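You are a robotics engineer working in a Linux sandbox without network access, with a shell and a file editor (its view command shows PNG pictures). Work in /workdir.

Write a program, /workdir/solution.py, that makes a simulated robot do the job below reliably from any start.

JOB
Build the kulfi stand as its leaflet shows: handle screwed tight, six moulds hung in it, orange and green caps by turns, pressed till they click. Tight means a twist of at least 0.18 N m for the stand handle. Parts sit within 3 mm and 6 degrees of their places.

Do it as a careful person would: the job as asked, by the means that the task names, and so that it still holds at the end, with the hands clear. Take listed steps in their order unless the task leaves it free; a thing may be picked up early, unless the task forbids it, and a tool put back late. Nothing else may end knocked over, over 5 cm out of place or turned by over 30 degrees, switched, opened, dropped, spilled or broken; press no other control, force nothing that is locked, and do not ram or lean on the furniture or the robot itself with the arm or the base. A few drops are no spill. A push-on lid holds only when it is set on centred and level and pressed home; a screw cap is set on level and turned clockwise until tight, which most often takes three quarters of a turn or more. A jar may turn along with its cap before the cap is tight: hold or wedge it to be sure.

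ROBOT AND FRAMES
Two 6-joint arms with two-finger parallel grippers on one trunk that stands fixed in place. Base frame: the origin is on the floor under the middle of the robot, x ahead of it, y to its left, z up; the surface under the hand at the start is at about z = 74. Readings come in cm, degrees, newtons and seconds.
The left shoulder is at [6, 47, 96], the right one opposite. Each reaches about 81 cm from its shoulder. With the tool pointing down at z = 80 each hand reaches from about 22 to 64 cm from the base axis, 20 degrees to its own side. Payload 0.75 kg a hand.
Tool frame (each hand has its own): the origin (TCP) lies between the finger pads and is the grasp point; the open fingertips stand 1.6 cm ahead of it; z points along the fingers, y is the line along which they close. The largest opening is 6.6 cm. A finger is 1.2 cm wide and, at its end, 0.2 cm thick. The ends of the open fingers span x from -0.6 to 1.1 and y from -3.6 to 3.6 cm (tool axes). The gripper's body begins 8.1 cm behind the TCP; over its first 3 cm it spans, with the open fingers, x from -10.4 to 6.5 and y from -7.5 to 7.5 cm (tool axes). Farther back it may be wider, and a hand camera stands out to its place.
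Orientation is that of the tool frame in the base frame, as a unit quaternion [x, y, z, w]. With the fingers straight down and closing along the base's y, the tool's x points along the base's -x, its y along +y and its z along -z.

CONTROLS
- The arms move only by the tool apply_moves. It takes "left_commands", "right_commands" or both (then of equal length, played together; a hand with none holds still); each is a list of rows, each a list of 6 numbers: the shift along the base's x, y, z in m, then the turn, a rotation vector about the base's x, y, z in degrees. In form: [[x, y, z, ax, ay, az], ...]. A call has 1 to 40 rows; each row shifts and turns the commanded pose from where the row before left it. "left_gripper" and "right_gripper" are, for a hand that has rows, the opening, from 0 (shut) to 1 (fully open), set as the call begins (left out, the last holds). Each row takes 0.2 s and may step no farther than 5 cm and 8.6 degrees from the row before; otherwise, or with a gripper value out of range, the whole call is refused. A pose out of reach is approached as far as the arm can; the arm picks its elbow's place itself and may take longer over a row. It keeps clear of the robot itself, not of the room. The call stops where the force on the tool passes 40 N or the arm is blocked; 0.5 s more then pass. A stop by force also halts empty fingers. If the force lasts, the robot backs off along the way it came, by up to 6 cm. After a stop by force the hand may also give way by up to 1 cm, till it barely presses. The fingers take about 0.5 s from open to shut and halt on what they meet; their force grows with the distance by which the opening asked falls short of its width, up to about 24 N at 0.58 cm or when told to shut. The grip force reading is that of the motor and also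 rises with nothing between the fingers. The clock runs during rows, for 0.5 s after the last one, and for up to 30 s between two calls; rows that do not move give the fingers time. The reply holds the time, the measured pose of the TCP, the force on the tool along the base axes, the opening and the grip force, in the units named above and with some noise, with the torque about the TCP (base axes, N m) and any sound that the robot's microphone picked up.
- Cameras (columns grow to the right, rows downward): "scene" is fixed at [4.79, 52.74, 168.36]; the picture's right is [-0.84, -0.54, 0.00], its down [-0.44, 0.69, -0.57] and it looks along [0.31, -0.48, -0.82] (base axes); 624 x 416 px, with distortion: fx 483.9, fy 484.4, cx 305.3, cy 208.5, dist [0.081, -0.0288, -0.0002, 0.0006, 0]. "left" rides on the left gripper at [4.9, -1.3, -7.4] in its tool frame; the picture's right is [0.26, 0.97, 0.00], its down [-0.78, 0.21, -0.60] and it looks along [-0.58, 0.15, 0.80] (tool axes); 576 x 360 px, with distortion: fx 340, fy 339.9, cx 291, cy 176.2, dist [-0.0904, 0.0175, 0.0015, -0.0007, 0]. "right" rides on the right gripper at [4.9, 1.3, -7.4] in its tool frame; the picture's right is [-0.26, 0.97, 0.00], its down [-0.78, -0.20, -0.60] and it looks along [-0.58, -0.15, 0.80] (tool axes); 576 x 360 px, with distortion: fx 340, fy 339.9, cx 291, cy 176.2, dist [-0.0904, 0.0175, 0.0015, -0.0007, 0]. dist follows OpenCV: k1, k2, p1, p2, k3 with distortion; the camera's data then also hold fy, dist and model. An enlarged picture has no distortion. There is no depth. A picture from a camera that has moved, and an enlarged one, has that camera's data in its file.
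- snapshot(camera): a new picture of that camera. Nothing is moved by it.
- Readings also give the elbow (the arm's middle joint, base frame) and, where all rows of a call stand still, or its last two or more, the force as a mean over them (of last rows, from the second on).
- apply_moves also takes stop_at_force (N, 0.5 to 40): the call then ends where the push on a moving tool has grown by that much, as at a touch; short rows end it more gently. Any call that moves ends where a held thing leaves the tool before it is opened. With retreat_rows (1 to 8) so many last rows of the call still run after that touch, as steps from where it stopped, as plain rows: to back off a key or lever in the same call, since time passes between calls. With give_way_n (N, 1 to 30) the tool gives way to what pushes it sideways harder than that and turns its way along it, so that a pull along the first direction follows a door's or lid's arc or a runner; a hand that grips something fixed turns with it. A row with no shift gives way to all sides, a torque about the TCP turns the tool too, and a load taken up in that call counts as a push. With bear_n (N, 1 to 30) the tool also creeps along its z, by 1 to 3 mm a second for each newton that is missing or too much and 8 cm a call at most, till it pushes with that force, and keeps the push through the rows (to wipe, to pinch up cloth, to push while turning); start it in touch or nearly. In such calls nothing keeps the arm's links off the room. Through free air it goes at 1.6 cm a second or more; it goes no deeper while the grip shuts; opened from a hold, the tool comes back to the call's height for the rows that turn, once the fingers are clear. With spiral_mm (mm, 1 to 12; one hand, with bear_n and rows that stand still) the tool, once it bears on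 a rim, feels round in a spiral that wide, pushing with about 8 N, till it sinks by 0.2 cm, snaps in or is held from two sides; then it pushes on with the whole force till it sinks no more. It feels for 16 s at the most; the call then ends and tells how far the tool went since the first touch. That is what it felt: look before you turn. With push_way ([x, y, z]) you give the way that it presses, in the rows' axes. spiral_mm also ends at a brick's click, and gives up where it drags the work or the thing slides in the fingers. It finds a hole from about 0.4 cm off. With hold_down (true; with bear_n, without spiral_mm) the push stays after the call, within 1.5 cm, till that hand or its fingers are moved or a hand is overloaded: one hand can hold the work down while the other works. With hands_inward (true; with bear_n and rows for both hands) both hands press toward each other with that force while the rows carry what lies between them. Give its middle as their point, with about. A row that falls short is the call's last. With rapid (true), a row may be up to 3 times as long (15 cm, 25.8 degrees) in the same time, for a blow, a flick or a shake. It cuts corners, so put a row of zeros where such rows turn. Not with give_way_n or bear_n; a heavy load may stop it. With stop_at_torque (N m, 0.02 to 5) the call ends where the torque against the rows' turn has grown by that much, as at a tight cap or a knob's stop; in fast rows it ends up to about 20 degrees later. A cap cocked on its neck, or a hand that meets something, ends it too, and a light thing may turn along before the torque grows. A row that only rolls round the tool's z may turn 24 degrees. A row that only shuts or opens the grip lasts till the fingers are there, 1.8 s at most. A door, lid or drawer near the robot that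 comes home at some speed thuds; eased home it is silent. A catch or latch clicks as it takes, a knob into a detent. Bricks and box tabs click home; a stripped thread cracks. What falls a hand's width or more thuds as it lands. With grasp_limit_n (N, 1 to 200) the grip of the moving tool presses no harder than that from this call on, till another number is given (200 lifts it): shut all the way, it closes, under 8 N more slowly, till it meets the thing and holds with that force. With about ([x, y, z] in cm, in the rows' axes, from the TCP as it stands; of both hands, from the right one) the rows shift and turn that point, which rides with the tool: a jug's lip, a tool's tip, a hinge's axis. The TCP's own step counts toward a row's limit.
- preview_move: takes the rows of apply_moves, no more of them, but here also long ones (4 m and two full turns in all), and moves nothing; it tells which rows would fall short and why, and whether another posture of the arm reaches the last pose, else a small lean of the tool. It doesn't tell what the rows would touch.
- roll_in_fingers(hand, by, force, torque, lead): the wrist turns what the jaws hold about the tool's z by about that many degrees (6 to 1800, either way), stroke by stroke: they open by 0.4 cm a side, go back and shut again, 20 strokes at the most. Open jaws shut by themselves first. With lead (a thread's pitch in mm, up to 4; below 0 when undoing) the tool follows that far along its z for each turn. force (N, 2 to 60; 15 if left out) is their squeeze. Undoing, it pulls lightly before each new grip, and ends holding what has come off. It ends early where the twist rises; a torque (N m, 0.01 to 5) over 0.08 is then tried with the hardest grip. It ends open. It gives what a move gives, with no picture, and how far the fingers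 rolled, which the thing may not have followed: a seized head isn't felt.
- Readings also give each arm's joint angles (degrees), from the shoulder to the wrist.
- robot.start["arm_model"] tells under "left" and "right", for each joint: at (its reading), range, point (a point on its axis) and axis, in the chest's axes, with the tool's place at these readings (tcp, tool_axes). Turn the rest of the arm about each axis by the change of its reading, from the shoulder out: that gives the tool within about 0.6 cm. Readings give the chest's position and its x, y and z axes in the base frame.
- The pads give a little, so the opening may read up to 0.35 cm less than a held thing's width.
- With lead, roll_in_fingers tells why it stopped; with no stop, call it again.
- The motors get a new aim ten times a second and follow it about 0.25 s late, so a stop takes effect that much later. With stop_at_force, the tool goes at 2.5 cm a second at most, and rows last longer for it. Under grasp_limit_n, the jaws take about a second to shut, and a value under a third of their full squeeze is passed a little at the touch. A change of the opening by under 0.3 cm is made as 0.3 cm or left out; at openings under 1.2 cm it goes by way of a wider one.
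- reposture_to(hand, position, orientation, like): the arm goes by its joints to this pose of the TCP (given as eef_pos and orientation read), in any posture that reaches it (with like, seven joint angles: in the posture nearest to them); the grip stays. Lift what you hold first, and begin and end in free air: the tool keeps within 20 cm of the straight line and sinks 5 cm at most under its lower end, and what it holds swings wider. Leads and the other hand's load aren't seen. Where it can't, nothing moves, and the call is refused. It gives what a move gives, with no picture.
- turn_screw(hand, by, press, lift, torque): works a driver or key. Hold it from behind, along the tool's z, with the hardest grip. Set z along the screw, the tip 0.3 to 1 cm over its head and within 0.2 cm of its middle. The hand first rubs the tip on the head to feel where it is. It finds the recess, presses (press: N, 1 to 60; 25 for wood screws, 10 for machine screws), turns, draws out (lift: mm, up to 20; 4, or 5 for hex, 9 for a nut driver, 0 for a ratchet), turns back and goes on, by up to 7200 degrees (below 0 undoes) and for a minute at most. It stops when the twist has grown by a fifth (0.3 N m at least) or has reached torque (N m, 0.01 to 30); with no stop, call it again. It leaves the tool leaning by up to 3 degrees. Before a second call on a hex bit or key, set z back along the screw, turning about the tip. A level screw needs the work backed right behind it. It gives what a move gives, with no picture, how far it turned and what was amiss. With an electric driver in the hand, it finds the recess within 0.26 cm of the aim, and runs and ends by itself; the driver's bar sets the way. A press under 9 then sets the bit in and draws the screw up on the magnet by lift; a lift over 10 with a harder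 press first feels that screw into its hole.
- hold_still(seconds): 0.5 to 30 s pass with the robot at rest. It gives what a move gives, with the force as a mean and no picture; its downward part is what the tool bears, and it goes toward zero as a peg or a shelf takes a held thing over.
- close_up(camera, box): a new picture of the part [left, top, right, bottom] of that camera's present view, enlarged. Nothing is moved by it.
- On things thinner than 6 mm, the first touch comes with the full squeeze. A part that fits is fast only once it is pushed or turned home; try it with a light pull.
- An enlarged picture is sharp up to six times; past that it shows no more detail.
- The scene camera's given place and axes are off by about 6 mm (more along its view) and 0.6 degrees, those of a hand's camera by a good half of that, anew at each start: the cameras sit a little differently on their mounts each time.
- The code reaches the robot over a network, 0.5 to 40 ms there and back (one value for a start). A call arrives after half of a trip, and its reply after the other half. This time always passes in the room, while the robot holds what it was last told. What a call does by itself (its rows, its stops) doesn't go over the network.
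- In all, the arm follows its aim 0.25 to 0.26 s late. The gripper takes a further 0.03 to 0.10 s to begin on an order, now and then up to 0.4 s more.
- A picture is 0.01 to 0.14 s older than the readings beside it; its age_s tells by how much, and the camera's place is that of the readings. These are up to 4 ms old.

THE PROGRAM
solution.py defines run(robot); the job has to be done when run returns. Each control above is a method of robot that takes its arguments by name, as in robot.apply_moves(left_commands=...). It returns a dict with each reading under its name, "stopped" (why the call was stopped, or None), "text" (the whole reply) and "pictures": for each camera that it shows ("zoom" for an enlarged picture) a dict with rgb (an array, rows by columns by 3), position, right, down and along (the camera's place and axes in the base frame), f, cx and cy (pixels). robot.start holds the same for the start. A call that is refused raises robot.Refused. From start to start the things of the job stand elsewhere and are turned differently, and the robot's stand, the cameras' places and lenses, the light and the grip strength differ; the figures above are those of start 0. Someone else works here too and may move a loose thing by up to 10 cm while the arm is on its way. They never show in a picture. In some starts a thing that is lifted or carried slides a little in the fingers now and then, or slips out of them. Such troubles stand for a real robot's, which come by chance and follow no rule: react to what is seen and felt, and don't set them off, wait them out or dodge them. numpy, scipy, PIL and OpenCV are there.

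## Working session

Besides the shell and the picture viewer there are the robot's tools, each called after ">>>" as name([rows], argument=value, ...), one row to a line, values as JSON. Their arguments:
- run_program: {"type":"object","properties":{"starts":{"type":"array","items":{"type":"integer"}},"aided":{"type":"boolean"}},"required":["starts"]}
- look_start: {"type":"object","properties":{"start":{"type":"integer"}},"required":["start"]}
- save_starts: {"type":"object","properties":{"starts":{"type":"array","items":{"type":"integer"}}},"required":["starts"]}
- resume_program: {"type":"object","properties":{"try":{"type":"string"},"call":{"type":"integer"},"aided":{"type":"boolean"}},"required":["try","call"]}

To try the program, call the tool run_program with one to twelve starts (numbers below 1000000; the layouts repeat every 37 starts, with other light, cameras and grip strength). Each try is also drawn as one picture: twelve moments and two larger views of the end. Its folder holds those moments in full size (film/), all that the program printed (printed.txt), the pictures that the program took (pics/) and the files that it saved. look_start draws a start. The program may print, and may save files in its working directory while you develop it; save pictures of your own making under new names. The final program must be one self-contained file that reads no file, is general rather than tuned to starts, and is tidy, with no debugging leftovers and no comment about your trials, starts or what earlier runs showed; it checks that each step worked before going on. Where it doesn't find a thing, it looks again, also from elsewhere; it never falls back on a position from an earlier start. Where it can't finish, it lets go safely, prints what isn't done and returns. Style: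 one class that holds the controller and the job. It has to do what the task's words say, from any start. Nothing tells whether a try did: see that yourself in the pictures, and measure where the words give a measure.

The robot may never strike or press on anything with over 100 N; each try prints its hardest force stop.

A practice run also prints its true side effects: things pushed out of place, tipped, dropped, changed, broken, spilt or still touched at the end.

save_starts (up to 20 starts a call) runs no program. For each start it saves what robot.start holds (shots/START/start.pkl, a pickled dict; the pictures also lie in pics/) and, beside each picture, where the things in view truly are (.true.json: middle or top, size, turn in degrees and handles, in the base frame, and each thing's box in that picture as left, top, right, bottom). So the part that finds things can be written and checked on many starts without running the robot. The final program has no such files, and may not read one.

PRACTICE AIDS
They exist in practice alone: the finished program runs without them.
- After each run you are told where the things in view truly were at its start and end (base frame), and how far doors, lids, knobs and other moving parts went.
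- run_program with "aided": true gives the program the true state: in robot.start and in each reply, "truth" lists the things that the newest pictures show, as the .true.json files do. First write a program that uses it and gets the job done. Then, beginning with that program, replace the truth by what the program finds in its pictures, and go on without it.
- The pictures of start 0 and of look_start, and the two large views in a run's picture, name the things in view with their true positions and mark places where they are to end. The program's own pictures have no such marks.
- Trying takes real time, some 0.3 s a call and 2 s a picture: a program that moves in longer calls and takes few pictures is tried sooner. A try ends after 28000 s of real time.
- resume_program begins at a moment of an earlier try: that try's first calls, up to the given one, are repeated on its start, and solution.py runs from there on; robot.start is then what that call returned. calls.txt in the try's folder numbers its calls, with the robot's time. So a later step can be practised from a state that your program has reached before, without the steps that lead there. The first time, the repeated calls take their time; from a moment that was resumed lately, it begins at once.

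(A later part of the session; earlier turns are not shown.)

```bash
cd /workdir && cat src/30_pictures.py src/40_finding.py
```

```text
# ---------------------------------------------------------------- pictures

def project(view, points):
    local = (points - view.eye) @ view.frame
    depth = np.maximum(local[..., 2], 0.3)
    x, y = local[..., 0] / depth, local[..., 1] / depth
    k1, k2, p1, p2, _ = view.distortion
    r = np.minimum(x * x + y * y, 2)
    gain = 1 + k1 * r + k2 * r * r
    return view.centre + view.focal * np.stack([x * gain + 2 * p1 * x * y + p2 * (r + 2 * x * x),
                                                y * gain + 2 * p2 * x * y + p1 * (r + 2 * y * y)], -1)


def camera_rays(view, pixels):
    """Directions of pixels in the camera's own frame."""
    matrix = np.array([[view.focal[0], 0, view.centre[0]], [0, view.focal[1], view.centre[1]], [0, 0, 1]])
    flat = cv2.undistortPoints(np.array(pixels, float).reshape(-1, 1, 2), matrix, view.distortion)[:, 0]
    return unit(np.c_[flat, np.ones(len(flat))])


def in_picture(view, pixels, border=3):
    rows, columns = view.rgb.shape[:2]
    return ((pixels > border) & (pixels < np.array([columns, rows]) - 1 - border)).all(-1)


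def sample(image, pixels):
    pixels = np.asarray(pixels, np.float32)
    return cv2.remap(image, pixels[..., 0], pixels[..., 1], cv2.INTER_LINEAR, borderMode=cv2.BORDER_REPLICATE)


def lab_of(view):
    return cv2.GaussianBlur(cv2.cvtColor(view.rgb.astype(np.float32) / 255, cv2.COLOR_RGB2Lab), (0, 0), 0.7)


def robot_mask(view):
    """1 where the picture is free of the robot itself."""
    rows, columns = view.rgb.shape[:2]
    grid = np.stack(np.meshgrid(np.arange(2, columns, 4), np.arange(2, rows, 4)), -1)
    far = view.eye + 70 * camera_rays(view, grid) @ view.frame.T
    free = ~hidden(far, view.eye, view.robot, 0.15).reshape(grid.shape[:2])
    free = cv2.erode(free.astype(np.uint8), np.ones((3, 3)))
    return cv2.resize(free, (columns, rows), interpolation=cv2.INTER_NEAREST)


def keypoints(view):
    """Rays, descriptors and weights of a picture's SIFT features."""
    finder = cv2.SIFT_create(1500, contrastThreshold=0.01, enable_precise_upscale=True)
    found, codes = finder.detectAndCompute(cv2.cvtColor(view.rgb, cv2.COLOR_RGB2GRAY), robot_mask(view))
    if len(found) < 2:
        return np.tile(UP, (2, 1)), np.zeros((2, 128), np.float32), np.zeros(2)
    sizes = np.array([point.size for point in found])
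    return (camera_rays(view, [point.pt for point in found]), np.sqrt(codes / codes.sum(1, keepdims=True)),
            1 / (1 + (sizes / 6) ** 2))


def feature_tracks(features):
    """Features seen in three pictures or more: for each sighting its picture, track, ray and weight."""
    first = np.cumsum([0] + [len(rays) for rays, _, _ in features])
    links = [np.zeros((0, 2), int)]
    for i in range(len(features)):
        for j in range(i):
            likeness = features[i][1] @ features[j][1].T
            a, b = np.arange(len(likeness)), likeness.argmax(1)
            second, best = np.partition(likeness, -2, axis=1)[:, -2:].T
            clear = (likeness.argmax(0)[b] == a) & (1 - best < 0.6 * (1 - second))
            if clear.sum() < 15:
                continue
            a, b = a[clear], b[clear]
            here, there = features[i][0][a], features[j][0][b]
            _, agree = cv2.findEssentialMat(here[:, :2] / here[:, 2:], there[:, :2] / there[:, 2:], np.eye(3),
                                            cv2.RANSAC, 0.999, 1 / 340)
            if agree is not None and agree.sum() >= 12:
                links.append(np.c_[a + first[i], b + first[j]][agree.ravel() > 0])
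    links = np.concatenate(links)
    _, track = connected_components(coo_matrix((np.ones(len(links)), links.T), (first[-1],) * 2), directed=False)
    picture = np.repeat(np.arange(len(features)), np.diff(first))
    sightings = np.bincount(track)
    pictures = np.bincount(np.unique(track * len(features) + picture) // len(features))
    keep = ((sightings >= 3) & (pictures == sightings))[track]
    return (picture[keep], np.unique(track[keep], return_inverse=True)[1],
            np.concatenate([f[0] for f in features])[keep], np.concatenate([f[2] for f in features])[keep])


def triangulate(eyes, rays, track, weight):
    """The point of each track, and each sighting's miss in pixels and its range."""
    across = (np.eye(3) - rays[:, :, None] * rays[:, None, :]) * weight[:, None, None]
    normal = np.stack([np.bincount(track, term) for term in across.reshape(-1, 9).T], 1).reshape(-1, 3, 3)
    pull = np.stack([np.bincount(track, term) for term in np.einsum('nij,nj->in', across, eyes)], 1)
    points = np.linalg.solve(normal + 1e-10 * np.eye(3), pull[..., None])[..., 0]
    sight = points[track] - eyes
    return points, (unit(sight) - rays) * 340, length(sight)


def camera_pose(side, errors, q, eye, frame):
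    """Where a camera truly is that reads as (eye, frame), given its arm's errors."""
    read_tcp, read_tool = forward(side, q)[:2]
    tcp, tool = forward(side, q + errors[:6])[:2]
    return (tcp + errors[6:9] + tool @ (read_tool.T @ (eye - read_tcp) + errors[9:12]),
            tool @ turn(errors[12:]) @ read_tool.T @ frame)


def bundle_adjust(views, errors):
    """Both arms' errors (2 x 15) that make the pictures agree, their covariance, and the well-seen points."""
    picture, track, rays, trust = feature_tracks([view.features for view in views])
    spread = np.tile(CALIBRATION_SPREAD, 2)

    def solve(guess, weight):
        poses = [camera_pose(v.side, guess.reshape(2, -1)[int(v.side > 0)], v.q, *v.read_pose) for v in views]
        eyes, frames = (np.array(column)[picture] for column in zip(*poses))
        return triangulate(eyes, np.einsum('nij,nj->ni', frames, rays), track, weight)

    errors, weight, ranges = errors.ravel(), trust, np.full(len(track), 40.0)
    for tolerance in (20, 8, 3, 1.5, 1, 0.7, 0.6, 0.6):
        for _ in range(3):
            _, miss, ranges = solve(errors, weight / ranges ** 2)
            ranges = np.clip(ranges, 10, 300)
            weight = trust / (1 + (length(miss) / tolerance) ** 2)
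        points, miss, _ = solve(errors, weight / ranges ** 2)
        scale = np.sqrt(weight)[:, None] / tolerance
        slopes = np.stack([((solve(errors + nudge, weight / ranges ** 2)[1] - miss) * scale).ravel() / 0.01
                           for nudge in 0.01 * np.eye(len(errors))], 1)
        covariance = np.linalg.inv(slopes.T @ slopes + np.diag(spread ** -2))
        errors = errors - covariance @ (slopes.T @ (miss * scale).ravel() + errors / spread ** 2)
    good = length(miss) < 0.8
    frames = np.array([view.read_pose[1] for view in views])[picture]
    sight = np.einsum('nij,nj->ni', frames, rays) * good[:, None]
    count = np.bincount(track, good)
    parallax = 1 - length(np.stack([np.bincount(track, s) for s in sight.T], 1)) / np.maximum(count, 1)
    return errors.reshape(2, -1), covariance, points[(count >= 3) & (parallax > 0.005)]


# ---------------------------------------------------------------- finding and measuring things

COLOURS = ('black', 'orange', 'green', 'steel')
DIRECTIONS = 8
SEEN = 1 << 16    # a map holds SEEN where the view is free, plus the strength of what it shows


def colour_shares(rgb):
    """How much pixels have each of the COLOURS, from 0 to 1."""
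    red, green, blue = np.moveaxis(rgb.astype(np.float32) + 1, -1, 0)
    black = np.minimum((135 - rgb.max(-1).astype(np.float32)) / 35, (0.62 - (red - blue) / red) / 0.12)
    orange = np.minimum(np.minimum(((red - blue) / red - 0.62) / 0.08, (red - 140) / 40), (red / green - 1.1) / 0.1)
    steel = np.minimum((0.5 - (red - blue) / red) / 0.12, (red - 90) / 40)
    return np.clip([black, orange, (green / np.maximum(red, blue) - 1.05) / 0.15, steel], 0, 1)


def shows_colour(part):
    """An upright mould only mirrors the table."""
    return part.shape.colour and (part.kind != 'mould' or tilt_of(part) > 45)


def ground_maps(view, low, size, cell, level, blur):
    """Edge strength by direction, and colours, of a picture laid onto a level plane."""
    xs, ys = (low[i] + cell * np.arange(size[i]) for i in range(2))
    grid = np.stack([*np.meshgrid(xs, ys, indexing='ij'), np.full(size, level)], -1)
    pixels = project(view, grid)
    if not hasattr(view, 'free'):
        view.free = robot_mask(view)
    free = in_picture(view, pixels) & (sample(view.free, pixels) > 0) & ((grid - view.eye) @ view.frame[:, 2] > 3)
    footprint = cell * view.focal[0] / length(grid.mean((0, 1)) - view.eye)
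    rgb = sample(cv2.GaussianBlur(view.rgb, (0, 0), max(0.6, 0.45 * footprint)), pixels)
    lab = cv2.cvtColor(rgb.astype(np.float32) / 255, cv2.COLOR_RGB2Lab)
    dx, dy = (cv2.Sobel(lab, -1, *order, scale=1 / 8) for order in ((0, 1), (1, 0)))
    xx, xy, yy = (dx * dx).sum(-1), (dx * dy).sum(-1), (dy * dy).sum(-1)
    layers = []
    for angle in np.arange(DIRECTIONS) * 2 * np.pi / DIRECTIONS:
        along = (xx + yy + (xx - yy) * np.cos(angle)) / 2 + xy * np.sin(angle)
        edge = np.maximum(xx + yy - 4 * along, 0).astype(np.float32)
        edge = edge / (edge + 2.0 ** 2)
        edge = cv2.GaussianBlur(edge, (0, 0), blur / cell)
        layers.append(0.5 + (edge - 0.8 * cv2.blur(edge, (int(2.5 / cell) | 1,) * 2)) / 2)
    layers += list(0.35 + 0.5 * colour_shares(rgb))
    return (np.array(layers) * 255 + SEEN).astype(np.int32) * free


def search(kinds, centre, radius, views, step=0.5):
    """The best-matching rest poses of each kind within a square around the centre: (score, part), best first."""
    cell, level = 0.4 * step, TABLE + 3
    offsets = np.arange(-radius, radius + step / 2, step)
    shapes = [SHAPES[kind] for kind in kinds]
    reach = radius + 7 + max(BOARD[0] if shape.wires else shape.profile[:, 0].max() for shape in shapes)
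    low, count = np.asarray(centre[:2]) - reach, int(2 * reach / cell)
    trials = []
    for kind in kinds:
        for height, tilt, bearings in rest_poses(kind):
            for frame in spin(2, np.array(bearings, float)) @ spin(1, tilt):
                origin = np.array([*centre[:2], height]) - frame[:, 2] * SHAPES[kind].height / 2
                trials.append(thing(kind, origin, frame))
    strength, seen, asked = np.zeros((3, len(trials), len(offsets), len(offsets)), np.float32)
    for view in views:
        maps = ground_maps(view, low, (count, count), cell, level, 0.3 * step).ravel()
        for index, trial in enumerate(trials):
            points, tangents = outline(trial, view.eye, 1.5 if trial.shape.wires else 0.6)
            sight = points - view.eye
            flat = tangents - sight * (tangents[:, 2:] / sight[:, 2:])
            layer = np.round(bearing(flat) * DIRECTIONS / 180).astype(int) % DIRECTIONS
            if shows_colour(trial):
                tinted = np.tile(trial.shape.tinted, (3, 1)) @ trial.frame.T + trial.origin
                sight = np.r_[sight, tinted - view.eye]
                layer = np.r_[layer, [DIRECTIONS + COLOURS.index(trial.shape.colour)] * len(tinted)]
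            scale = (level - view.eye[2]) / np.minimum(sight[:, 2:], -1)
            i, j = (np.clip((view.eye[k] + scale * (sight[:, k:k + 1] + offsets) - low[k]) / cell + 0.5, 0,
                            count - 1).astype(np.int32) for k in range(2))
            total = maps.take(((layer[:, None].astype(np.int32) * count + i) * count)[:, :, None] + j[:, None]).sum(0)
            strength[index] += total % SEEN / 127.5 - total // SEEN
            seen[index] += total // SEEN
            asked[index] += len(layer)
    score = strength / (seen + 0.3 * asked / len(views) + 0.1 * asked)
    found = []
    for kind in kinds:
        chosen = [index for index, trial in enumerate(trials) if trial.kind == kind]
        for upright in (True, False):
            group = np.array([index for index in chosen if (tilt_of(trials[index]) < 1) == upright], int)
            if not len(group):
                continue
            best = score[group].max(0)
            for i, j in np.argwhere(best == ndimage.maximum_filter(best, int(2.5 / step) | 1)):
                trial = trials[group[score[group, i, j].argmax()]]
                found.append((best[i, j], thing(kind, trial.origin + [offsets[i], offsets[j], 0], trial.frame)))
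    return sorted(found, key=lambda entry: -entry[0])


def edge_profiles(part, view, blockers, reach):
    """Across each visible edge of the part, the picture's contrast every half pixel, and how the edge moves there.

    The slopes are pixels per cm of shift and per degree of turn about the part's middle.
    """
    scale = view.focal[0] / length(middle_of(part) - view.eye)
    size = max(part.shape.height, np.ptp(fixed_edges(part.kind, 1.0)[0][:, 0]))
    points, tangents = outline(part, view.eye, round(float(np.clip(5 / scale, size / 45, 1.0)), 1))
    pixels = project(view, points)
    keep = in_picture(view, pixels, 5) & ((points - view.eye) @ view.frame[:, 2] > 2)
    keep[keep] = ~hidden(points[keep], view.eye, view.robot, 0.08)
    keep[keep] = ~hidden(points[keep], view.eye, blockers, -0.03)
    if keep.sum() < 3:
        return None
    points, tangents, pixels = points[keep], tangents[keep], pixels[keep]
    along = unit(project(view, points + 0.01 * tangents) - pixels)
    across = along[:, ::-1] * [-1, 1]
    span = int(2 * (reach * scale + 4))
    line = pixels[:, None] + np.arange(-span - 1, span + 2)[:, None] / 2 * across[:, None]
    if not hasattr(view, 'lab'):
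        view.lab = lab_of(view)
    strips = [sample(view.lab, line + shift * along[:, None]) for shift in (-1.5, 0, 1.5)]
    colours = sum(strips) / 3
    contrast = length(colours[:, 2:] - colours[:, :-2])
    slant = length(strips[2] - strips[0])[:, 1:-1] / 3
    shifts = np.stack([((project(view, points + 0.01 * axis) - pixels) * across).sum(1) / 0.01 for axis in np.eye(3)], 1)
    return Record(contrast=contrast, clean=np.maximum(contrast - 1.5 * slant, 0), span=span, scale=scale,
                  slopes=np.c_[shifts, np.cross(points - middle_of(part), shifts) * np.pi / 180], across=across)


def nearest_edges(profile, width):
    """For each profile, the offset in pixels of the edge that fits best within about the width, and its weight."""
    contrast, offsets = profile.contrast, np.arange(1 - profile.span, profile.span) / 2
    peak = (contrast[:, 1:-1] >= contrast[:, 2:]) & (contrast[:, 1:-1] > contrast[:, :-2])
    merit = peak * np.sqrt(profile.clean[:, 1:-1]) * np.exp(-0.5 * (offsets / width) ** 2)
    row, best = np.arange(len(merit)), merit.argmax(1)
    a, b, c = (contrast[row, best + k] for k in range(3))
    offset = offsets[best] + 0.25 * np.clip((a - c) / np.minimum(a - 2 * b + c, -1e-6), -1, 1)
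    return offset, np.clip((profile.clean[row, best + 1] - 0.7) / 1.5, 0, 1) * (merit.max(1) > 0)


def nudged(part, change):
    """The part shifted by change[:3] and turned about its middle by change[3:]."""
    rotation, middle = turn(change[3:]), middle_of(part)
    return thing(part.kind, middle + change[:3] + rotation @ (part.origin - middle), rotation @ part.frame)


def fit(guess, views, spread, blockers=()):
    """The pose near the guess whose outline matches the views best.

    The columns of spread are the guess's independent uncertainties (shift, turn). The result's support is the
    share of its visible outline that lies on an edge (supports tells it for each view, NaN where too little shows),
    its evidence that outline's count of points, and its doubt the uncertainty of its middle.
    """
    part, moved = nudged(guess, np.zeros(6)), np.zeros(spread.shape[1])
    extent = length(fixed_edges(part.kind, 1.0)[0] - UP * part.shape.height / 2).max()
    wander = max(length(spread[:3].T).max(), np.radians(length(spread[3:].T).max()) * extent / 2)
    chance = np.random.default_rng(0)
    supports = np.full(len(views), np.nan)
    for stage in (1, 0.5, 0, 0, 0):
        per_view = [edge_profiles(part, view, blockers, 3 * wander * stage + 0.1) for view in views]
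        profiles = [p for p in per_view if p]
        if not profiles:
            return thing(part.kind, guess.origin, guess.frame, support=0.0, supports=supports, evidence=0, doubt=np.inf)
        slopes = np.concatenate([p.slopes for p in profiles]) @ spread
        if stage:
            moved = moved + best_change(profiles, slopes, moved, stage, wander, chance)
        else:
            change, covariance, matched = refined_change(profiles, slopes, moved)
            moved = moved + change
        part = nudged(guess, spread @ moved)
    shares = np.split(matched, np.cumsum([len(p.clean) for p in profiles])[:-1])
    supports[[bool(p) for p in per_view]] = [share.mean() if len(share) >= 10 else np.nan for share in shares]
    doubt = np.sqrt(np.linalg.eigvalsh(spread[:3] @ covariance @ spread[:3].T)[-1])
    return thing(part.kind, part.origin, part.frame, support=matched.mean(), supports=supports, evidence=len(matched),
                 doubt=doubt)


def best_change(profiles, slopes, moved, stage, wander, chance):
    """A coarse fit: tries ever closer sets of pose changes against the blurred edge profiles."""
    best = np.zeros((1, len(moved)))
    spans = np.concatenate([np.full(len(p.clean), p.span) for p in profiles])
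    starts = np.cumsum(2 * spans + 1) - spans - 1
    for width in stage * np.array([1.2, 0.7, 0.4, 0.2, 0.1]):
        table = []
        for p in profiles:
            edge = p.clean ** 2 / (p.clean ** 2 + 1.5 ** 2) * (0.6 + 0.4 * p.clean / (p.clean + 6))
            edge = edge * (p.contrast >= 0.9 * ndimage.maximum_filter1d(p.contrast, 5, axis=1))
            sigma = max(1.5, 0.4 * width * wander * p.scale)
            table.append(ndimage.gaussian_filter1d(edge, sigma, axis=1).ravel() * sigma ** 0.7)
        tries = np.r_[best, (best[:, None] + width * chance.normal(size=(len(best), 600 // len(best), len(moved))))
                      .reshape(-1, len(moved))]
        cells = np.clip(np.rint(2 * tries @ slopes.T).astype(int), -spans, spans) + starts
        merit = np.concatenate(table)[cells].mean(1) * (1 - 0.008 * ((tries + moved) ** 2).sum(1))
        best = tries[np.argsort(-merit)[:10]]
    return best[0]


def refined_change(profiles, slopes, moved):
    """A least-squares step to the nearest edges, in which each picture may be off by its calibration."""
    offsets, weights = joined([nearest_edges(p, max(1.5, 0.06 * p.scale)) for p in profiles])
    tolerance = np.concatenate([np.full(len(p.clean), max(0.7, 0.03 * p.scale)) for p in profiles])
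    slack = np.zeros((len(slopes), 2 * len(profiles)))
    first = 0
    for k, p in enumerate(profiles):
        slack[first:first + len(p.across), 2 * k:2 * k + 2] = p.across * max(0.25, 0.03 * p.scale)
        first += len(p.across)
    slopes = np.c_[slopes, slack]
    change, prior = np.zeros(slopes.shape[1]), np.r_[moved, np.zeros(slack.shape[1])]
    for _ in range(5):
        miss = (offsets - slopes @ change) / tolerance
        weight = 0.5 * weights / (1 + miss ** 2) / tolerance ** 2
        covariance = np.linalg.inv(slopes.T @ (slopes * weight[:, None]) + np.eye(len(change)))
        change = covariance @ (slopes.T @ (weight * offsets) - prior)
    count = len(moved)
    return change[:count], covariance[:count, :count], weights * np.exp(-0.25 * miss ** 2)


def loose_spread(part, shift=0.35):
    """Uncertainty of a thing found in a rest pose."""
    if tilt_of(part) > 45:
        level = unit(np.cross(UP, part.frame[:, 2]))
        return np.c_[np.diag([shift, shift, 0.4, 0, 0, 0])[:, :3], np.r_[0, 0, 0, 6 * UP], np.r_[0, 0, 0, 7 * level]]
    lean = 6 if part.kind.endswith(' cap') else 0.1 if part.shape.wires else 1
    yaw = 1 if part.shape.wires else 2.5 if part.kind == 'disc' else 0.01
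    return np.diag([shift, shift, 0.4, lean, lean, yaw])


def tint_of(part, views, blockers=()):
    """How well the part has its kind's colour in the views, from 0 to 1."""
    if not shows_colour(part):
        return 1.0
    points, shares = part.shape.tinted @ part.frame.T + part.origin, []
    for view in views:
        pixels = project(view, points)
        seen = in_picture(view, pixels) & ~hidden(points, view.eye, [*view.robot, *blockers])
        shares += list(colour_shares(sample(view.rgb, pixels[None])[0])[COLOURS.index(part.shape.colour)][seen])
    return float(np.mean(shares)) if shares else 0.0


def views_of(point, views, count):
    """The views that show a place best, as far as they do at all."""
    probes = point + np.r_[[np.zeros(3)], 5 * heading(60.0 * np.arange(6))]
    merits = [(in_picture(view, project(view, probes)) & ((probes - view.eye) @ view.frame[:, 2] > 3)
               & ~hidden(probes, view.eye, view.robot)).mean() * unit(view.eye - point)[2]
              / np.sqrt(length(view.eye - point)) for view in views]
    return [views[index] for index in np.argsort(merits)[::-1][:count] if merits[index] > 0]
```

```bash
cd /workdir && cat src/50_controller.py src/55_world.py
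```

```text
# ---------------------------------------------------------------- controller and job

SURVEY = (    # point looked at (x, y to the arm's own side), distance, azimuth to the middle, lean, roll
    ((58, 36), 44, 15, 40, 20), ((56, 4), 42, 45, 42, 0), ((54, 34), 48, -5, 30, -40), ((45, 30), 41, 55, 15, 30),
    ((50, 22), 45, 25, 30, -70), ((50, 12), 48, 55, 30, -40), ((38, 44), 46, 35, 10, -60), ((30, 40), 48, 45, 15, -40),
    ((54, 16), 40, 72, 45, 0), ((44, 8), 46, 40, 20, 25), ((34, 4), 46, 60, 15, 50), ((54, 22), 40, -22, 45, 0),
    ((52, 22), 45, 25, 30, 70), ((44, 38), 46, 35, 15, 80), ((52, 44), 48, -40, 0, 70))
PARTS = {'foot': 1, 'disc': 1, 'orange cap': 3, 'green cap': 3, 'handle': 1, 'sleeve': 1, 'mould': 6}
SURE = {('foot', False): 0.42, ('disc', False): 0.42, ('orange cap', False): 0.55, ('green cap', False): 0.55,
        ('handle', False): 0.45, ('handle', True): 0.45, ('sleeve', False): 0.55, ('sleeve', True): 0.55,
        ('mould', False): 0.45, ('mould', True): 0.42}
TIGHTEST = 0.12
SQUEEZE = {}
WEIGHTS = {'foot': 7.5, 'disc': 3.0, 'mould': 1.0}
LYING_TILTS = {'sleeve': 90, 'handle': 86.5, 'mould': 79}
HANG = 5.3    # how far a mould's tip hangs below the top of its hole
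DETOUR_COST = 3.0
PECKS = np.r_[[np.zeros(3)], 0.24 * heading(np.array([0, 120, 240, 60, 180, 300.0]))]
TIGHT, STROKE = 0.18, 145
ROD_SEATS = {'sleeve': 1.2, 'disc': 7.0, 'handle': 9.0}


class KulfiBuilder:
    """Drives both arms, keeps a model of what is on the table, and does the job."""

    def __init__(self, robot):
        self.robot = robot
        self.arms = [Record(name=name, side=side, errors=np.zeros(15), held=None, hold=None, trim=np.zeros((2, 6)))
                     for name, side in (('left', -1), ('right', 1))]
        self.left, self.right = self.arms
        self.note(robot.start)
        for arm in self.arms:
            arm.aim, arm.grip, arm.astray = arm.q.copy(), arm.gap, True
        self.parts, self.views, self.lenses = [], [], {}
        self.rack = self.cap_board = self.table_edge = None
        self.scenery = np.zeros((0, 3))
        self.chance = np.random.default_rng(0)

    # ------------------------------------------------------------ readings and calibrated poses

    def note(self, reply):
        self.reply = reply
        for arm in self.arms:
            frame = Rotation.from_quat(reply[arm.name + '_orientation']).as_matrix()
            arm.q = inverse(arm.side, np.array(reply[arm.name + '_eef_pos'], float), frame)
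            joints = np.delete(reply[arm.name + '_joint angles'], 2)
            if abs(arm.q - joints).max() > 3:
                arm.q = joints
            arm.gap = reply[arm.name + '_finger_gap']
            arm.force, arm.torque = (np.array(reply[arm.name + name]) for name in ('_contact_force', '_ft_torque'))

    def call(self, control, **arguments):
        reply = getattr(self.robot, control)(**arguments)
        if 'left_eef_pos' in reply:
            self.note(reply)
        return reply

    def other(self, arm):
        return self.right if arm is self.left else self.left

    def links(self, arm, q=None):
        """True TCP, tool frame, elbow and wrist at the present or given readings."""
        tcp, frame, elbow, wrist = forward(arm.side, (arm.q if q is None else q) + arm.errors[:6])
        return tcp + arm.errors[6:9], frame, elbow + arm.errors[6:9], wrist + arm.errors[6:9]

    def tool(self, arm, q=None):
        return self.links(arm, q)[:2]

    def joints_for(self, arm, tcp, frame):
        return inverse(arm.side, tcp - arm.errors[6:9], frame) - arm.errors[:6]

    def arm_bodies(self, arm):
        """Gripper and forearm as convex bodies where they are now."""
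        tcp, frame, elbow, wrist = self.links(arm)
        return ([placed(body, tcp, frame) for body in gripper(arm.side, round(arm.gap * 10))]
                + [placed(FOREARM_BODY, elbow, frame_along(unit(wrist - elbow)))])

    # ------------------------------------------------------------ moving

    def follow(self, arm, path, speed=1.0, grip=None, touching=False, settle=0, **options):
        """Runs through joint waypoints, leading each joint by its play. False if the robot stopped early."""
        weight = WEIGHTS.get(arm.held.kind, 0) if arm.held else 0
        edges = joint_play(arm.q, weight) + arm.trim
        slack = (arm.q - arm.aim - edges[0]) / (edges[1] - edges[0])
        if touching or abs(path[-1] - arm.q).max() > 8:
            slack = np.clip(slack, 0, 1)
        aims, last, run = [arm.aim], arm.q, np.zeros(6)
        for q in path:
            step = q - last
            run = np.where(step * run >= 0, run + step, step)
            slack = np.clip(slack - step / 0.25, np.minimum(slack, 0), np.maximum(slack, 1))
            edges = joint_play(q, weight) + arm.trim
            aims.append(q - edges[0] - slack * (edges[1] - edges[0]))
            last = q
        if not self.command(arm, aims, speed, grip, settle, **options):
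            return False
        if not touching and weight < 2:
            miss = np.clip(arm.trim + arm.q - last, -0.5, 0.5) - arm.trim
            arm.trim += 0.5 * miss * [(run > 0.4) & (slack <= 0), (run < -0.4) & (slack >= 1)]
            arm.trim[1] = np.maximum(arm.trim[1], arm.trim[0] - 0.8 * np.ptp(joint_play(last), axis=0))
        return True

    def command(self, arm, aims, speed=1.0, grip=None, settle=0, **options):
        """Sends joint commands as rows of tool steps. False if the robot stopped early or can't follow them."""
        tcps, frames = forward(arm.side, np.array(aims))[:2]
        angles = np.maximum(length(turns_between(frames)), abs(np.diff(aims, axis=0))[:, 5])
        counts = np.maximum(length(np.diff(tcps, axis=0)) / 4.3, angles / 8.0) / speed
        aims = np.concatenate([aims[:1], *(np.linspace(a, b, int(count) + 2)[1:]
                                           for a, b, count in zip(aims, aims[1:], counts)), *[aims[-1:]] * settle])
        tcps, frames = forward(arm.side, aims)[:2]
        rows = np.c_[np.diff(tcps, axis=0) / 100, turns_between(frames)]
        if grip is not None:
            arm.grip = grip
            options[arm.name + '_gripper'] = float(np.clip(grip / FULL_GAP, 0, 1))
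        for first in range(0, len(rows), 40):
            batch = {arm.name + '_commands': rows[first:first + 40].tolist()}
            if rows.any() and 'fall short' in self.call('preview_move', **batch)['text']:
                return False
            reply = self.call('apply_moves', **batch, **options)
            arm.aim = aims[min(first + 40, len(rows))]
            if reply['stopped']:
                arm.aim, arm.astray = arm.q.copy(), True
                return False
            if 'out of reach' in reply['text'] or abs(arm.q - arm.aim).max() > 15:
                arm.aim, arm.astray = arm.q - joint_play(arm.q).mean(0), True
                self.reposture(arm, arm.aim)
                return False
        return True

    def sweep(self, arm, start, end, speed=1.0):
        """Waypoints of an even joint move that starts and ends gently."""
        tcps, frames = self.tool(arm, np.linspace(start, end, 9))
        rows = max(length(np.diff(tcps, axis=0)).sum() / 4.0, length(turns_between(frames)).sum() / 7.5) / speed
        count = int(rows) + 2
        pace = np.minimum(np.minimum(np.arange(count), np.arange(count)[::-1]) + 0.5, 1)
        return start + (np.cumsum(pace) / pace.sum())[:, None] * (end - start)

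    def reposture(self, arm, q):
        """Goes to joint angles by the robot's own planner, after which the commanded pose is known exactly."""
        tcp, frame = forward(arm.side, q)[:2]
        try:
            reply = self.call('reposture_to', hand=arm.name, position=list(tcp), like=list(np.insert(q, 2, 0)),
                              orientation=list(Rotation.from_matrix(frame).as_quat()))
        except self.robot.Refused:
            return False
        arm.astray = bool(reply['stopped'])
        arm.aim = arm.q.copy() if arm.astray else q
        return not arm.astray

    # ------------------------------------------------------------ pictures and calibration

    def picture(self, arm, zoom=None):
        """A picture of a hand's camera, or of a box in it, with the camera's calibrated pose."""
        if zoom is None:
            shot = self.call('snapshot', camera=arm.name)['pictures'][arm.name]
        else:
            shot = self.call('close_up', camera=arm.name, box=[int(side) for side in zoom])['pictures']['zoom']
        frame = Rotation.from_matrix(np.c_[shot['right'], shot['down'], shot['along']]).as_matrix()
        view = Record(rgb=shot['rgb'], side=arm.side, q=arm.q, read_pose=(np.array(shot['position'], float), frame),
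                      focal=np.array([shot['f'], shot.get('fy', shot['f'])]), centre=np.array([shot['cx'], shot['cy']]),
                      distortion=np.array(shot.get('dist', np.zeros(5)), float),
                      postures=[(each.q, each.gap) for each in self.arms])
        return self.register(view)

    def register(self, view):
        """Sets a view's camera pose, and the robot's bodies in it, by the present calibration."""
        view.eye, view.frame = camera_pose(view.side, self.arms[view.side > 0].errors, view.q, *view.read_pose)
        view.robot = [PLATFORM]
        for arm, (q, gap) in zip(self.arms, view.postures):
            bodies = self.arm_bodies(Record(side=arm.side, errors=arm.errors, q=q, gap=gap))
            view.robot += bodies[:2] if arm.side == view.side else bodies
        if view.distortion.any():
            tcp, frame = self.tool(self.arms[view.side > 0], view.q)
            self.lenses[view.side] = Record(**{**vars(view), 'eye': (view.eye - tcp) @ frame, 'frame': frame.T @ view.frame})
        return view

    def survey(self):
        """Pictures of the table from many wrist postures; both arms end at home."""
        for arm in sorted(self.arms, key=lambda each: abs(self.tool(each)[0][1])):
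            if not self.reposture(arm, HOME):
                self.follow(arm, self.sweep(arm, arm.q, HOME))
            self.command(arm, [arm.aim] * 2, grip=FULL_GAP)
        for arm in self.arms:
            for (x, y), distance, azimuth, lean, roll in SURVEY:
                pose = aimed_camera(arm.side, np.array([x, -arm.side * y, 76]), distance, arm.side * azimuth, lean,
                                    -arm.side * roll)
                if self.follow(arm, self.sweep(arm, arm.q, self.joints_for(arm, *pose)), settle=2):
                    view = self.picture(arm)
                    view.features = keypoints(view)
                    self.views.append(view)
            self.follow(arm, self.sweep(arm, arm.q, HOME))

    def calibrate(self):
        """Finds the arms' errors and the fixed things, and sets the height so that the boards lie where they do."""
        errors, _, points = bundle_adjust(self.views, np.array([arm.errors for arm in self.arms]))
        self.set_errors(errors)
        self.rack = self.find_fixture('rack', (52, 27), 20)
        self.cap_board = self.find_fixture('cap board', (50, -27), 20)
        rise = BOARD_TOP - (self.rack.origin[2] + self.cap_board.origin[2]) / 2
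        errors[:, 8] += rise
        self.set_errors(errors)
        self.rack.origin[2] = self.cap_board.origin[2] = BOARD_TOP
        between = (self.rack.origin + self.cap_board.origin) / 2
        self.table_edge = self.find_fixture('table edge', between - (BOARD[0] + 8) * X, 5)
        self.table_edge.origin[2] = TABLE
        self.scenery = np.r_[self.scenery_from(points + rise * UP), PEGS.reshape(-1, 3) @ self.rack.frame.T + self.rack.origin]

    def set_errors(self, errors):
        for arm, found in zip(self.arms, errors):
            arm.errors = found.copy()
        for view in self.views:
            self.register(view)

    def find_fixture(self, kind, centre, radius):
        views = views_of(np.array([*centre[:2], TABLE]), self.views, 12)
        guesses = [guess for _, guess in search([kind], centre, radius, views[:8], 0.8)[:4]]
        return max((fit(guess, views, loose_spread(guess, 0.5)) for guess in guesses), key=lambda part: part.support)

    def scenery_from(self, points):
        """Points on the leaflet and on the things beside the mould board, from the triangulated features."""
        points = points[(points[:, 2] > TABLE + 1.2) & (points[:, 2] < 112) & (points[:, 0] > 15) & (points[:, 0] < 110)]
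        points = points[(length(points[:, None] - points) < 4).sum(1) >= 4]
        beside = points[((points - self.rack.origin) @ self.rack.frame[:, 1] > BOARD[1] + 3) & (points[:, 2] < 82)]
        behind = points[points[:, 0] > min(self.rack.origin[0], self.cap_board.origin[0]) + BOARD[0]]
        if len(behind) < 20:
            return beside
        corners = behind[np.random.default_rng(0).integers(len(behind), size=(3, 400))]
        normals = unit(np.cross(corners[1] - corners[0], corners[2] - corners[0]))
        on = (abs(behind @ normals.T - (corners[0] * normals).sum(1)) < 0.5) & (abs(normals[:, 0]) > 0.5)
        sheet = behind[on[:, on.sum(0).argmax()]]
        centre = sheet.mean(0)
        across = unit(np.cross(UP, np.linalg.svd(sheet - centre, full_matrices=False)[2][2]))
        upward = np.linalg.svd(sheet - centre - np.outer((sheet - centre) @ across, across), full_matrices=False)[2][0]
        upward *= np.sign(upward[2])
        sideways, rising = (sheet - centre) @ across, (sheet - centre) @ upward
        grid = box(np.arange(sideways.min() - 3, sideways.max() + 4, 1.2),
                   np.arange((TABLE - centre[2]) / upward[2], rising.max() + 4, 1.2), (0,))
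        return np.r_[beside, centre + grid[:, :1] * across + grid[:, 1:2] * upward]

    # ------------------------------------------------------------ what is where

    def ground(self, points):
        """Height of the table or board under points."""
        height = np.full(points.shape[:-1], TABLE)
        for board in (self.rack, self.cap_board):
            height[(abs((points - board.origin) @ board.frame[:, :2]) < np.array(BOARD) + 0.3).all(-1)] = BOARD_TOP
        return height

    def others(self, *but):
        """The parts that lie or stand somewhere, and the rack."""
        return [self.rack] + [part for part in self.parts if part.place not in ('hand', 'lost')
                              and not any(part is each for each in but)]

    def blockers(self, part, *but):
        """Bodies that may hide the part."""
        return bodies_of(other for other in self.others(part, *but) if length((other.origin - part.origin)[:2]) < 30)

    def obstacles(self, *but):
        return np.concatenate([self.scenery] + [skin_of(part) for part in self.others(*but)])

    def rate(self, guess, views, replaces=None):
        """Fits a guess, and rates by outline and colour how sure it is that such a part is there."""
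        blockers = self.blockers(guess, replaces)
        found = fit(guess, views, loose_spread(guess), blockers)
        found.rating = (found.support * (0.4 + 0.6 * min(1, 1.4 * tint_of(found, views, blockers)))
                        * found.evidence / (found.evidence + 8) / SURE[found.kind, tilt_of(found) > 45])
        lowest = skin_of(found)[:, 2].min()
        possible = (TABLE - 0.6 < lowest < BOARD_TOP + 1.2 or self.hangs(found)) and not self.overlaps(found, replaces)
        if not possible and not (replaces and replaces.place == 'fitted'):
            found.rating = 0.0
        return found

    def holes(self):
        """The middles of the holes in which moulds may hang: those of the rack, then those of the fitted disc."""
        discs = [part for part in self.parts if part.kind == 'disc' and part.place == 'fitted']
        return np.concatenate([np.array([middle for middle, _ in each.shape.holes]) @ each.frame.T + each.origin
                               for each in [self.rack, *discs]])

    def hangs(self, part):
        return part.kind == 'mould' and tilt_of(part) < 20 and length(self.holes() - point_on(part, HANG)).min() < 1.2

    def free_holes(self, *but):
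        moulds = [point_on(part, HANG) for part in self.others(*but) if part.kind == 'mould']
        return [hole for hole in self.holes() if all(length(hole - mould) > 3 for mould in moulds)]

    def hole_spots(self, holes):
        return [thing('mould', hole - HANG * UP, np.eye(3), way=np.outer([1, 3, 5, 7.5], UP)) for hole in holes]

    def overlaps(self, found, replaces=None):
        """Whether a part would lie in the same space as a known one."""
        core = np.array([point_on(found, share * found.shape.height) for share in (0.1, 0.3, 0.5, 0.7, 0.9)])
        near = [other for other in self.others(replaces) if length(other.origin - found.origin) < 30
                and not (other.shape.holes and self.hangs(found))]
        return any(distance_to(body, core).min() < 0.3 for body in bodies_of(near))

    def guesses(self, kinds, views, centres):
        """Rest poses that match the views in the squares around the centres, best first."""
        found = []
        for centre in centres:
            best = views_of(np.array([*centre[:2], TABLE + 2]), views, 6)
            found += search(kinds, centre, 8, best)[:25 * len(kinds)] if best else []
        return [guess for _, guess in sorted(found, key=lambda entry: -entry[0])]

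    def candidates(self, kind, guesses, views, count, replaces=None):
        """The first guesses of a kind that don't clash with known parts, fitted and sorted by their rating."""
        rated = []
        for guess in guesses:
            if len(rated) == count:
                break
            if guess.kind == kind and not self.overlaps(guess, replaces) and not any(
                    length(middle_of(guess) - middle_of(other)) < 1 and angle_between(
                        guess.frame[:, 2], other.frame[:, 2]) < 20 for other in rated):
                rated.append(self.rate(guess, views_of(middle_of(guess), views, 8), replaces))
        return sorted(rated, key=lambda found: -found.rating)

    def table_tiles(self):
        front = self.table_edge.origin[0]
        return box(front + np.array([7, 23, 39]), self.rack.origin[1] + np.arange(22, -80, -16), (0,))

    def take_stock(self):
        """Finds every part in the survey pictures; the doubtful ones get a close look."""
        guesses = self.guesses(list(PARTS), self.views, self.table_tiles())
        for kind, count in PARTS.items():
            for found in self.candidates(kind, guesses, self.views, 160 if kind == 'mould' else 12):
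                if count and found.rating > 0.5 and not self.overlaps(found):
                    self.parts.append(thing(kind, found.origin, found.frame, misses=0,
                                            place='loose' if found.rating > 1 else 'doubtful'))
                    count -= 1
            self.parts += [thing(kind, np.zeros(3), np.eye(3), misses=0, place='lost') for _ in range(count)]
```

```bash
cd /workdir && cat src/60_planning.py
```

```text
    # ------------------------------------------------------------ planning

    def surroundings(self, arm, *but):
        """Points that the arm has to keep clear of."""
        other = self.other(arm)
        load = [skin_of(carried(other.hold, *self.tool(other)))] if other.held else []
        return np.concatenate([self.obstacles(*but), skin_of_bodies(self.arm_bodies(other)), *load])

    def room(self, bodies, origin, frame, points, raised=0.0):
        """How far bodies, given in a frame, stay from the points and the ground.

        Beside the mould board, where other things lie, the ground counts as raised. Elsewhere it may come closer.
        """
        local = (points - origin) @ frame
        corners = np.concatenate([body.corners for body in bodies])
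        local = local[((local > corners.min(0) - 3) & (local < corners.max(0) + 3)).all(1)]
        corners = corners @ frame.T + origin
        beside = (corners - self.rack.origin) @ self.rack.frame[:, 1] > BOARD[1] + 4
        above = (corners[:, 2] - self.ground(corners) - raised * beside).min()
        return min(above + np.clip(1.5 * above, 0, 0.35), *(distance_to(body, local).min(initial=3) for body in bodies))

    def hand_room(self, arm, q, gap, points):
        """The least room that fingers, gripper and forearm have in a posture."""
        tcp, frame, elbow, wrist = self.links(arm, q)
        bodies = gripper(arm.side, round(gap * 10))
        forearm = frame_along(unit(wrist - elbow))
        return min(self.room(bodies[:2], tcp, frame, points), self.room(bodies[2:], tcp, frame, points, 4.5) - 0.3,
                   self.room([FOREARM_BODY], elbow, forearm, points[points[:, 2] > wrist[2] - 8]) - 0.5,
                   base_room(arm.side, q))

    def travel_room(self, arm, q, points):
        """The least room of the hand and what it holds; a load away from the table counts as having none."""
        room = self.hand_room(arm, q, arm.gap, points)
        if arm.held is None:
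            return room
        load = carried(arm.hold, *self.tool(arm, q))
        inside = min((middle_of(load) - self.table_edge.origin) @ self.table_edge.frame[:, 0],
                     (middle_of(load) - self.cap_board.origin) @ self.cap_board.frame[:, 1] + BOARD[1] + 3)
        return min(room, inside, self.room(load.shape.bodies, load.origin, load.frame, points, 4.5))

    def route(self, arm, goal, margin):
        """The shortest chain of joint postures to the goal that keeps a margin, or None."""
        points = self.surroundings(arm)
        ends = np.array([arm.q, goal])
        tcps, frames = self.tool(arm, ends)
        inward = unit((shoulder(arm.side) - tcps) * [1, 1, 0])
        vias = [self.joints_for(arm, tcps + up * UP + back * inward, frames) for up in (3, 7, 12, 19) for back in (0, 7)]
        vias += [self.joints_for(arm, tcps - back * frames[:, :, 2], frames) for back in (5, 12)]
        chance = np.random.default_rng(0)
        between = ends[0] + chance.random((40, 1)) * (ends[1] - ends[0])
        vias += [between + chance.normal([0, -15, -5, 0, 0, 0], [12, 12, 18, 20, 20, 20], (40, 6)), [HOME]]
        nodes = np.array([*ends] + [q for q in np.concatenate(vias)
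                                    if joint_room(q) > 0 and self.travel_room(arm, q, points) > margin])
        places = self.tool(arm, nodes)[0]
        cost = (length(places[:, None] - places) + 0.15 * length(nodes[:, None] - nodes) + 3
                + 0.4 * np.maximum(places[:, 2], places[:, None, 2]) - 0.4 * TABLE)
        end_rooms = np.array([self.travel_room(arm, q, points) for q in ends])

        @lru_cache(None)
        def is_free(i, j):
            for q in self.sweep(arm, nodes[i], nodes[j], 0.4):
                needed = min(margin, (end_rooms - 0.25 + 0.15 * length(self.tool(arm, q)[0] - tcps)).min())
                if self.travel_room(arm, q, points) < needed:
                    return False
            return True

        while True:
            before = dijkstra(cost, indices=1, return_predecessors=True)[1]
            if before[0] < 0:
                return None
            chain = [0]
            while chain[-1] != 1 and is_free(chain[-1], before[chain[-1]]):
                chain.append(before[chain[-1]])
            if chain[-1] == 1:
                return nodes[chain]
            cost[chain[-1], before[chain[-1]]] = cost[before[chain[-1]], chain[-1]] = 0

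    def way_out(self, part):
        """Shifts that take a part from where it lies up into free air, first sideways if it lies under something."""
        if self.hangs(part):
            return np.outer([1, 3, 5, 7.5], UP)
        points = self.obstacles(part)
        start = min(0.3, self.room(part.shape.bodies, part.origin + 0.5 * UP, part.frame, points))
        best, best_room = None, -np.inf
        for distance, azimuth in [(0, 0), *product((1.5, 3, 5, 7), range(0, 360, 30))]:
            aside = [0.5 * UP + share * distance * heading(azimuth) for share in (0.33, 0.67, 1)]
            way = np.array(aside[:3 if distance else 0] + [aside[-1] + up * UP for up in (0.7, 2, 4)])
            room = min(self.room(part.shape.bodies, part.origin + shift, part.frame, points)
                       for shift in [*way, way[-1] + 2 * UP])
            if room > start - 0.15:
                return way
            if room > best_room:
                best, best_room = way, room
        return best

    def spots_of(self, part):
        """Where a part is, as spots to take it from; either end of a lying sleeve may be its top."""
        way = self.way_out(part)
        poses = [(part.origin, part.frame[:, 2])]
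        if part.kind == 'sleeve':
            poses.append((point_on(part, part.shape.height), -part.frame[:, 2]))
        return [thing(part.kind, origin, resting_frame(axis), way=way, misses=part.misses) for origin, axis in poses]

    def visits(self, arm, hold, spots):
        """The ways to have a held thing at one of the spots that the joints allow, cheapest first.

        Each has the postures on the way in with open fingers, and those on the way out with the thing.
        """
        found = []
        for spot in spots:
            tcps, tools = tool_for(hold, spot.origin, spot.frame @ spin(2, np.arange(0, 360, 15.0)))
            places = np.concatenate([tcps[:, None] - BACK[:, None] * tools[:, None, :, 2], tcps[:, None] + spot.way], 1)
            qs = self.joints_for(arm, places, tools[:, None])
            spare = joint_room(qs).min(1)
            cost = (0.008 * angle_between(tools[:, :, 2], -UP) + 4 * tools[:, 2, 1] ** 2 + np.maximum(2 - spare / 7, 0) ** 2
                    + 0.001 * length(qs[:, 0] - HOME) + getattr(spot, 'cost', 0)
                    + getattr(spot, 'misses', 0) * self.chance.exponential(1.5, len(qs)))
            found += [Record(arm=arm, hold=hold, spot=spot, cost=cost[k], tcp=tcps[k], frame=tools[k],
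                             empty=qs[k, :len(BACK)], laden=qs[k, len(BACK):])
                      for k in np.flatnonzero((spare > 1) & (np.ptp(qs, axis=1).max(1) < 90))]
        return sorted(found, key=lambda visit: visit.cost)

    def best_visit(self, visits, points, limit=np.inf):
        """The visit that is cheapest once its tightness is counted, with the opening that suits it; or None."""
        best = None
        for visit in visits:
            if visit.cost >= limit:
                break
            arm, width = visit.arm, width_of(visit.hold)
            near = points[length(points - visit.tcp) < 45]
            for spare in (1.6, 1.1, 0.7):
                room = self.hand_room(arm, visit.empty[0], width + spare, near)
                for q in visit.empty[1:] if room > TIGHTEST else ():
                    room = min(room, self.hand_room(arm, q, width + spare, near))
                for q in visit.laden if room > TIGHTEST else ():
                    room = min(room, self.hand_room(arm, q, width, near))
                cost = visit.cost + max(2.4 - 4 * room, 0) ** 2 + 0.3 * (1.6 - spare)
                if room > TIGHTEST and cost < limit:
                    best, limit = Record(**{**vars(visit), 'cost': cost, 'opening': width + spare}), cost
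                if room > spare / 2 - 0.35 or room < -0.85:
                    break
        return best

    def plan_transfer(self, part, starts, goals, limit=np.inf):
        """The cheapest way to take a part from one of some spots to one of some others with one grasp, or None."""
        options = []
        for arm in self.arms:
            points = self.obstacles(part)
            for hold, cost in holds_for(part.kind):
                takes = self.visits(arm, hold, starts)
                puts = takes and self.visits(arm, hold, goals)
                if puts:
                    options.append((cost + takes[0].cost + puts[0].cost, cost, takes, puts, points))
        best = None
        for least, cost, takes, puts, points in sorted(options, key=lambda option: option[0]):
            if least >= limit:
                break
            take = self.best_visit(takes, points, limit - cost - puts[0].cost)
            put = take and self.best_visit(puts, points, limit - cost - take.cost)
            if put:
                limit = cost + take.cost + put.cost
                best = Record(take=take, put=put, cost=limit)
        return best

    def free_sites(self, radius, *but):
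        """Level places on the table with free ground around them, and how much more room each has."""
        edge = self.table_edge
        sites = box(np.arange(radius + 0.7, 42, 1.0), np.arange(-45, 46, 1.0), (0,)) @ edge.frame.T + edge.origin
        rims = self.ground(sites[:, None] + (radius + 0.2) * heading(np.arange(0, 360, 15.0)))
        sites[:, 2] = rims[:, 0]
        sites = sites[(np.ptp(rims, axis=1) == 0) & ((sites - self.rack.origin) @ self.rack.frame[:, 1] < BOARD[1])
                      & ((sites - self.cap_board.origin) @ self.cap_board.frame[:, 1] > -BOARD[1])]
        spare = KDTree(self.obstacles(*but)[:, :2]).query(sites[:, :2])[0] - radius
        return sites[spare > 0.4], spare[spare > 0.4]

    def parking_spots(self, part):
        """Spots where a part may be put down, to be taken anew with another grasp or by the other hand."""
        lying = part.kind in LYING_TILTS
        radius = part.shape.height / 2 + 1 if lying else part.shape.profile[:, 0].max() + 0.3
        frames = spin(2, np.arange(0, 360, 45.0)) @ spin(1, LYING_TILTS[part.kind]) if lying else [np.eye(3)]
        sites, spare = self.free_sites(radius, part)
        left, right = (length((sites - shoulder(arm.side))[:, :2]) for arm in self.arms)
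        cost = 0.1 * np.maximum(3 - spare, 0) ** 2 + 0.2 * np.maximum(self.table_edge.origin[0] + 10 - sites[:, 0], 0)
        spots = self.hole_spots(self.free_holes(part)) if part.kind == 'mould' else []
        for reach in [np.maximum(left, right), left, right][:len(sites)] * (2 if lying else 5):
            best = (cost + 0.1 * np.maximum(reach - 45, 0)).argmin()
            for frame in frames:
                offset = part.shape.height / 2 * frame[:, 2] * [1, 1, 0] + (part.shape.skin @ frame[2]).min() * UP
                spots.append(thing(part.kind, sites[best] - offset, frame, way=np.outer([1, 4], UP)))
            cost = cost + 5 * (length(sites - sites[best]) < (8 if lying else 4))
        return spots

    def plan_move(self, parts, goals):
        """The cheapest transfer of one of the parts to a goal, or else to a spot from which it gets there; or None."""
        best, limit = None, np.inf
        starts = [self.spots_of(part) for part in parts]
        for part, spots in zip(parts, starts):
            plan = self.plan_transfer(part, spots, goals, limit)
            if plan:
                best, limit = Record(part=part, direct=True, **vars(plan)), plan.cost
        for part, spots in zip(parts, starts):
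            if limit < DETOUR_COST + 2 or (best and not best.direct):
                break
            stops = [spot for spot in self.parking_spots(part) if length(middle_of(spot) - middle_of(part)) > 2
                     or angle_between(spot.frame[:, 2], part.frame[:, 2]) > 30]
            for spot in stops:
                onward = self.plan_transfer(part, [spot], goals, min(limit - DETOUR_COST, 9))
                spot.cost = onward.cost + DETOUR_COST if onward else np.inf
            plan = self.plan_transfer(part, spots, [spot for spot in stops if spot.cost < limit], limit)
            if plan:
                best = Record(part=part, direct=False, **vars(plan))
        return best

    def viewpoint(self, arm, point, distances, leans, seen=()):
        """A free posture from which the arm's camera sees a point: near the present one, unlike the views seen."""
        grid = np.array(list(product(distances, range(0, 360, 15), leans, range(0, 360, 20))), float).T
        tcps, frames = aimed_camera(arm.side, point, *grid)
        qs, eyes = self.joints_for(arm, tcps, frames), tcps + frames @ lens_place(arm.side)
        cost = (0.004 * length(qs - arm.q) + 0.02 * grid[0] + np.maximum(1 - joint_room(qs) / 12, 0)
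                + 0.15 * self.chance.random(len(qs)))
        for view in seen:
            cost += 4 * np.maximum(1 - angle_between(eyes - point, view.eye - point) / 70, 0)
        other = self.other(arm)
        bodies = [body for body in bodies_of(self.others()) if distance_to(body, point[None])[0] > 1.2] + [PLATFORM]
        bodies += self.arm_bodies(other)[2:] if other.held else []
        points = self.surroundings(arm) if other.held else self.obstacles()
        probes = point + 1.2 * np.r_[np.zeros((1, 3)), heading(90.0 * np.arange(4)), [UP]]
        for k in [k for k in np.argsort(cost) if joint_room(qs[k]) > 3][:400]:
            if hidden(probes, eyes[k], bodies).sum() < 2 and self.hand_room(arm, qs[k], FULL_GAP, points) > 2.3:
                return qs[k]
        return None
```

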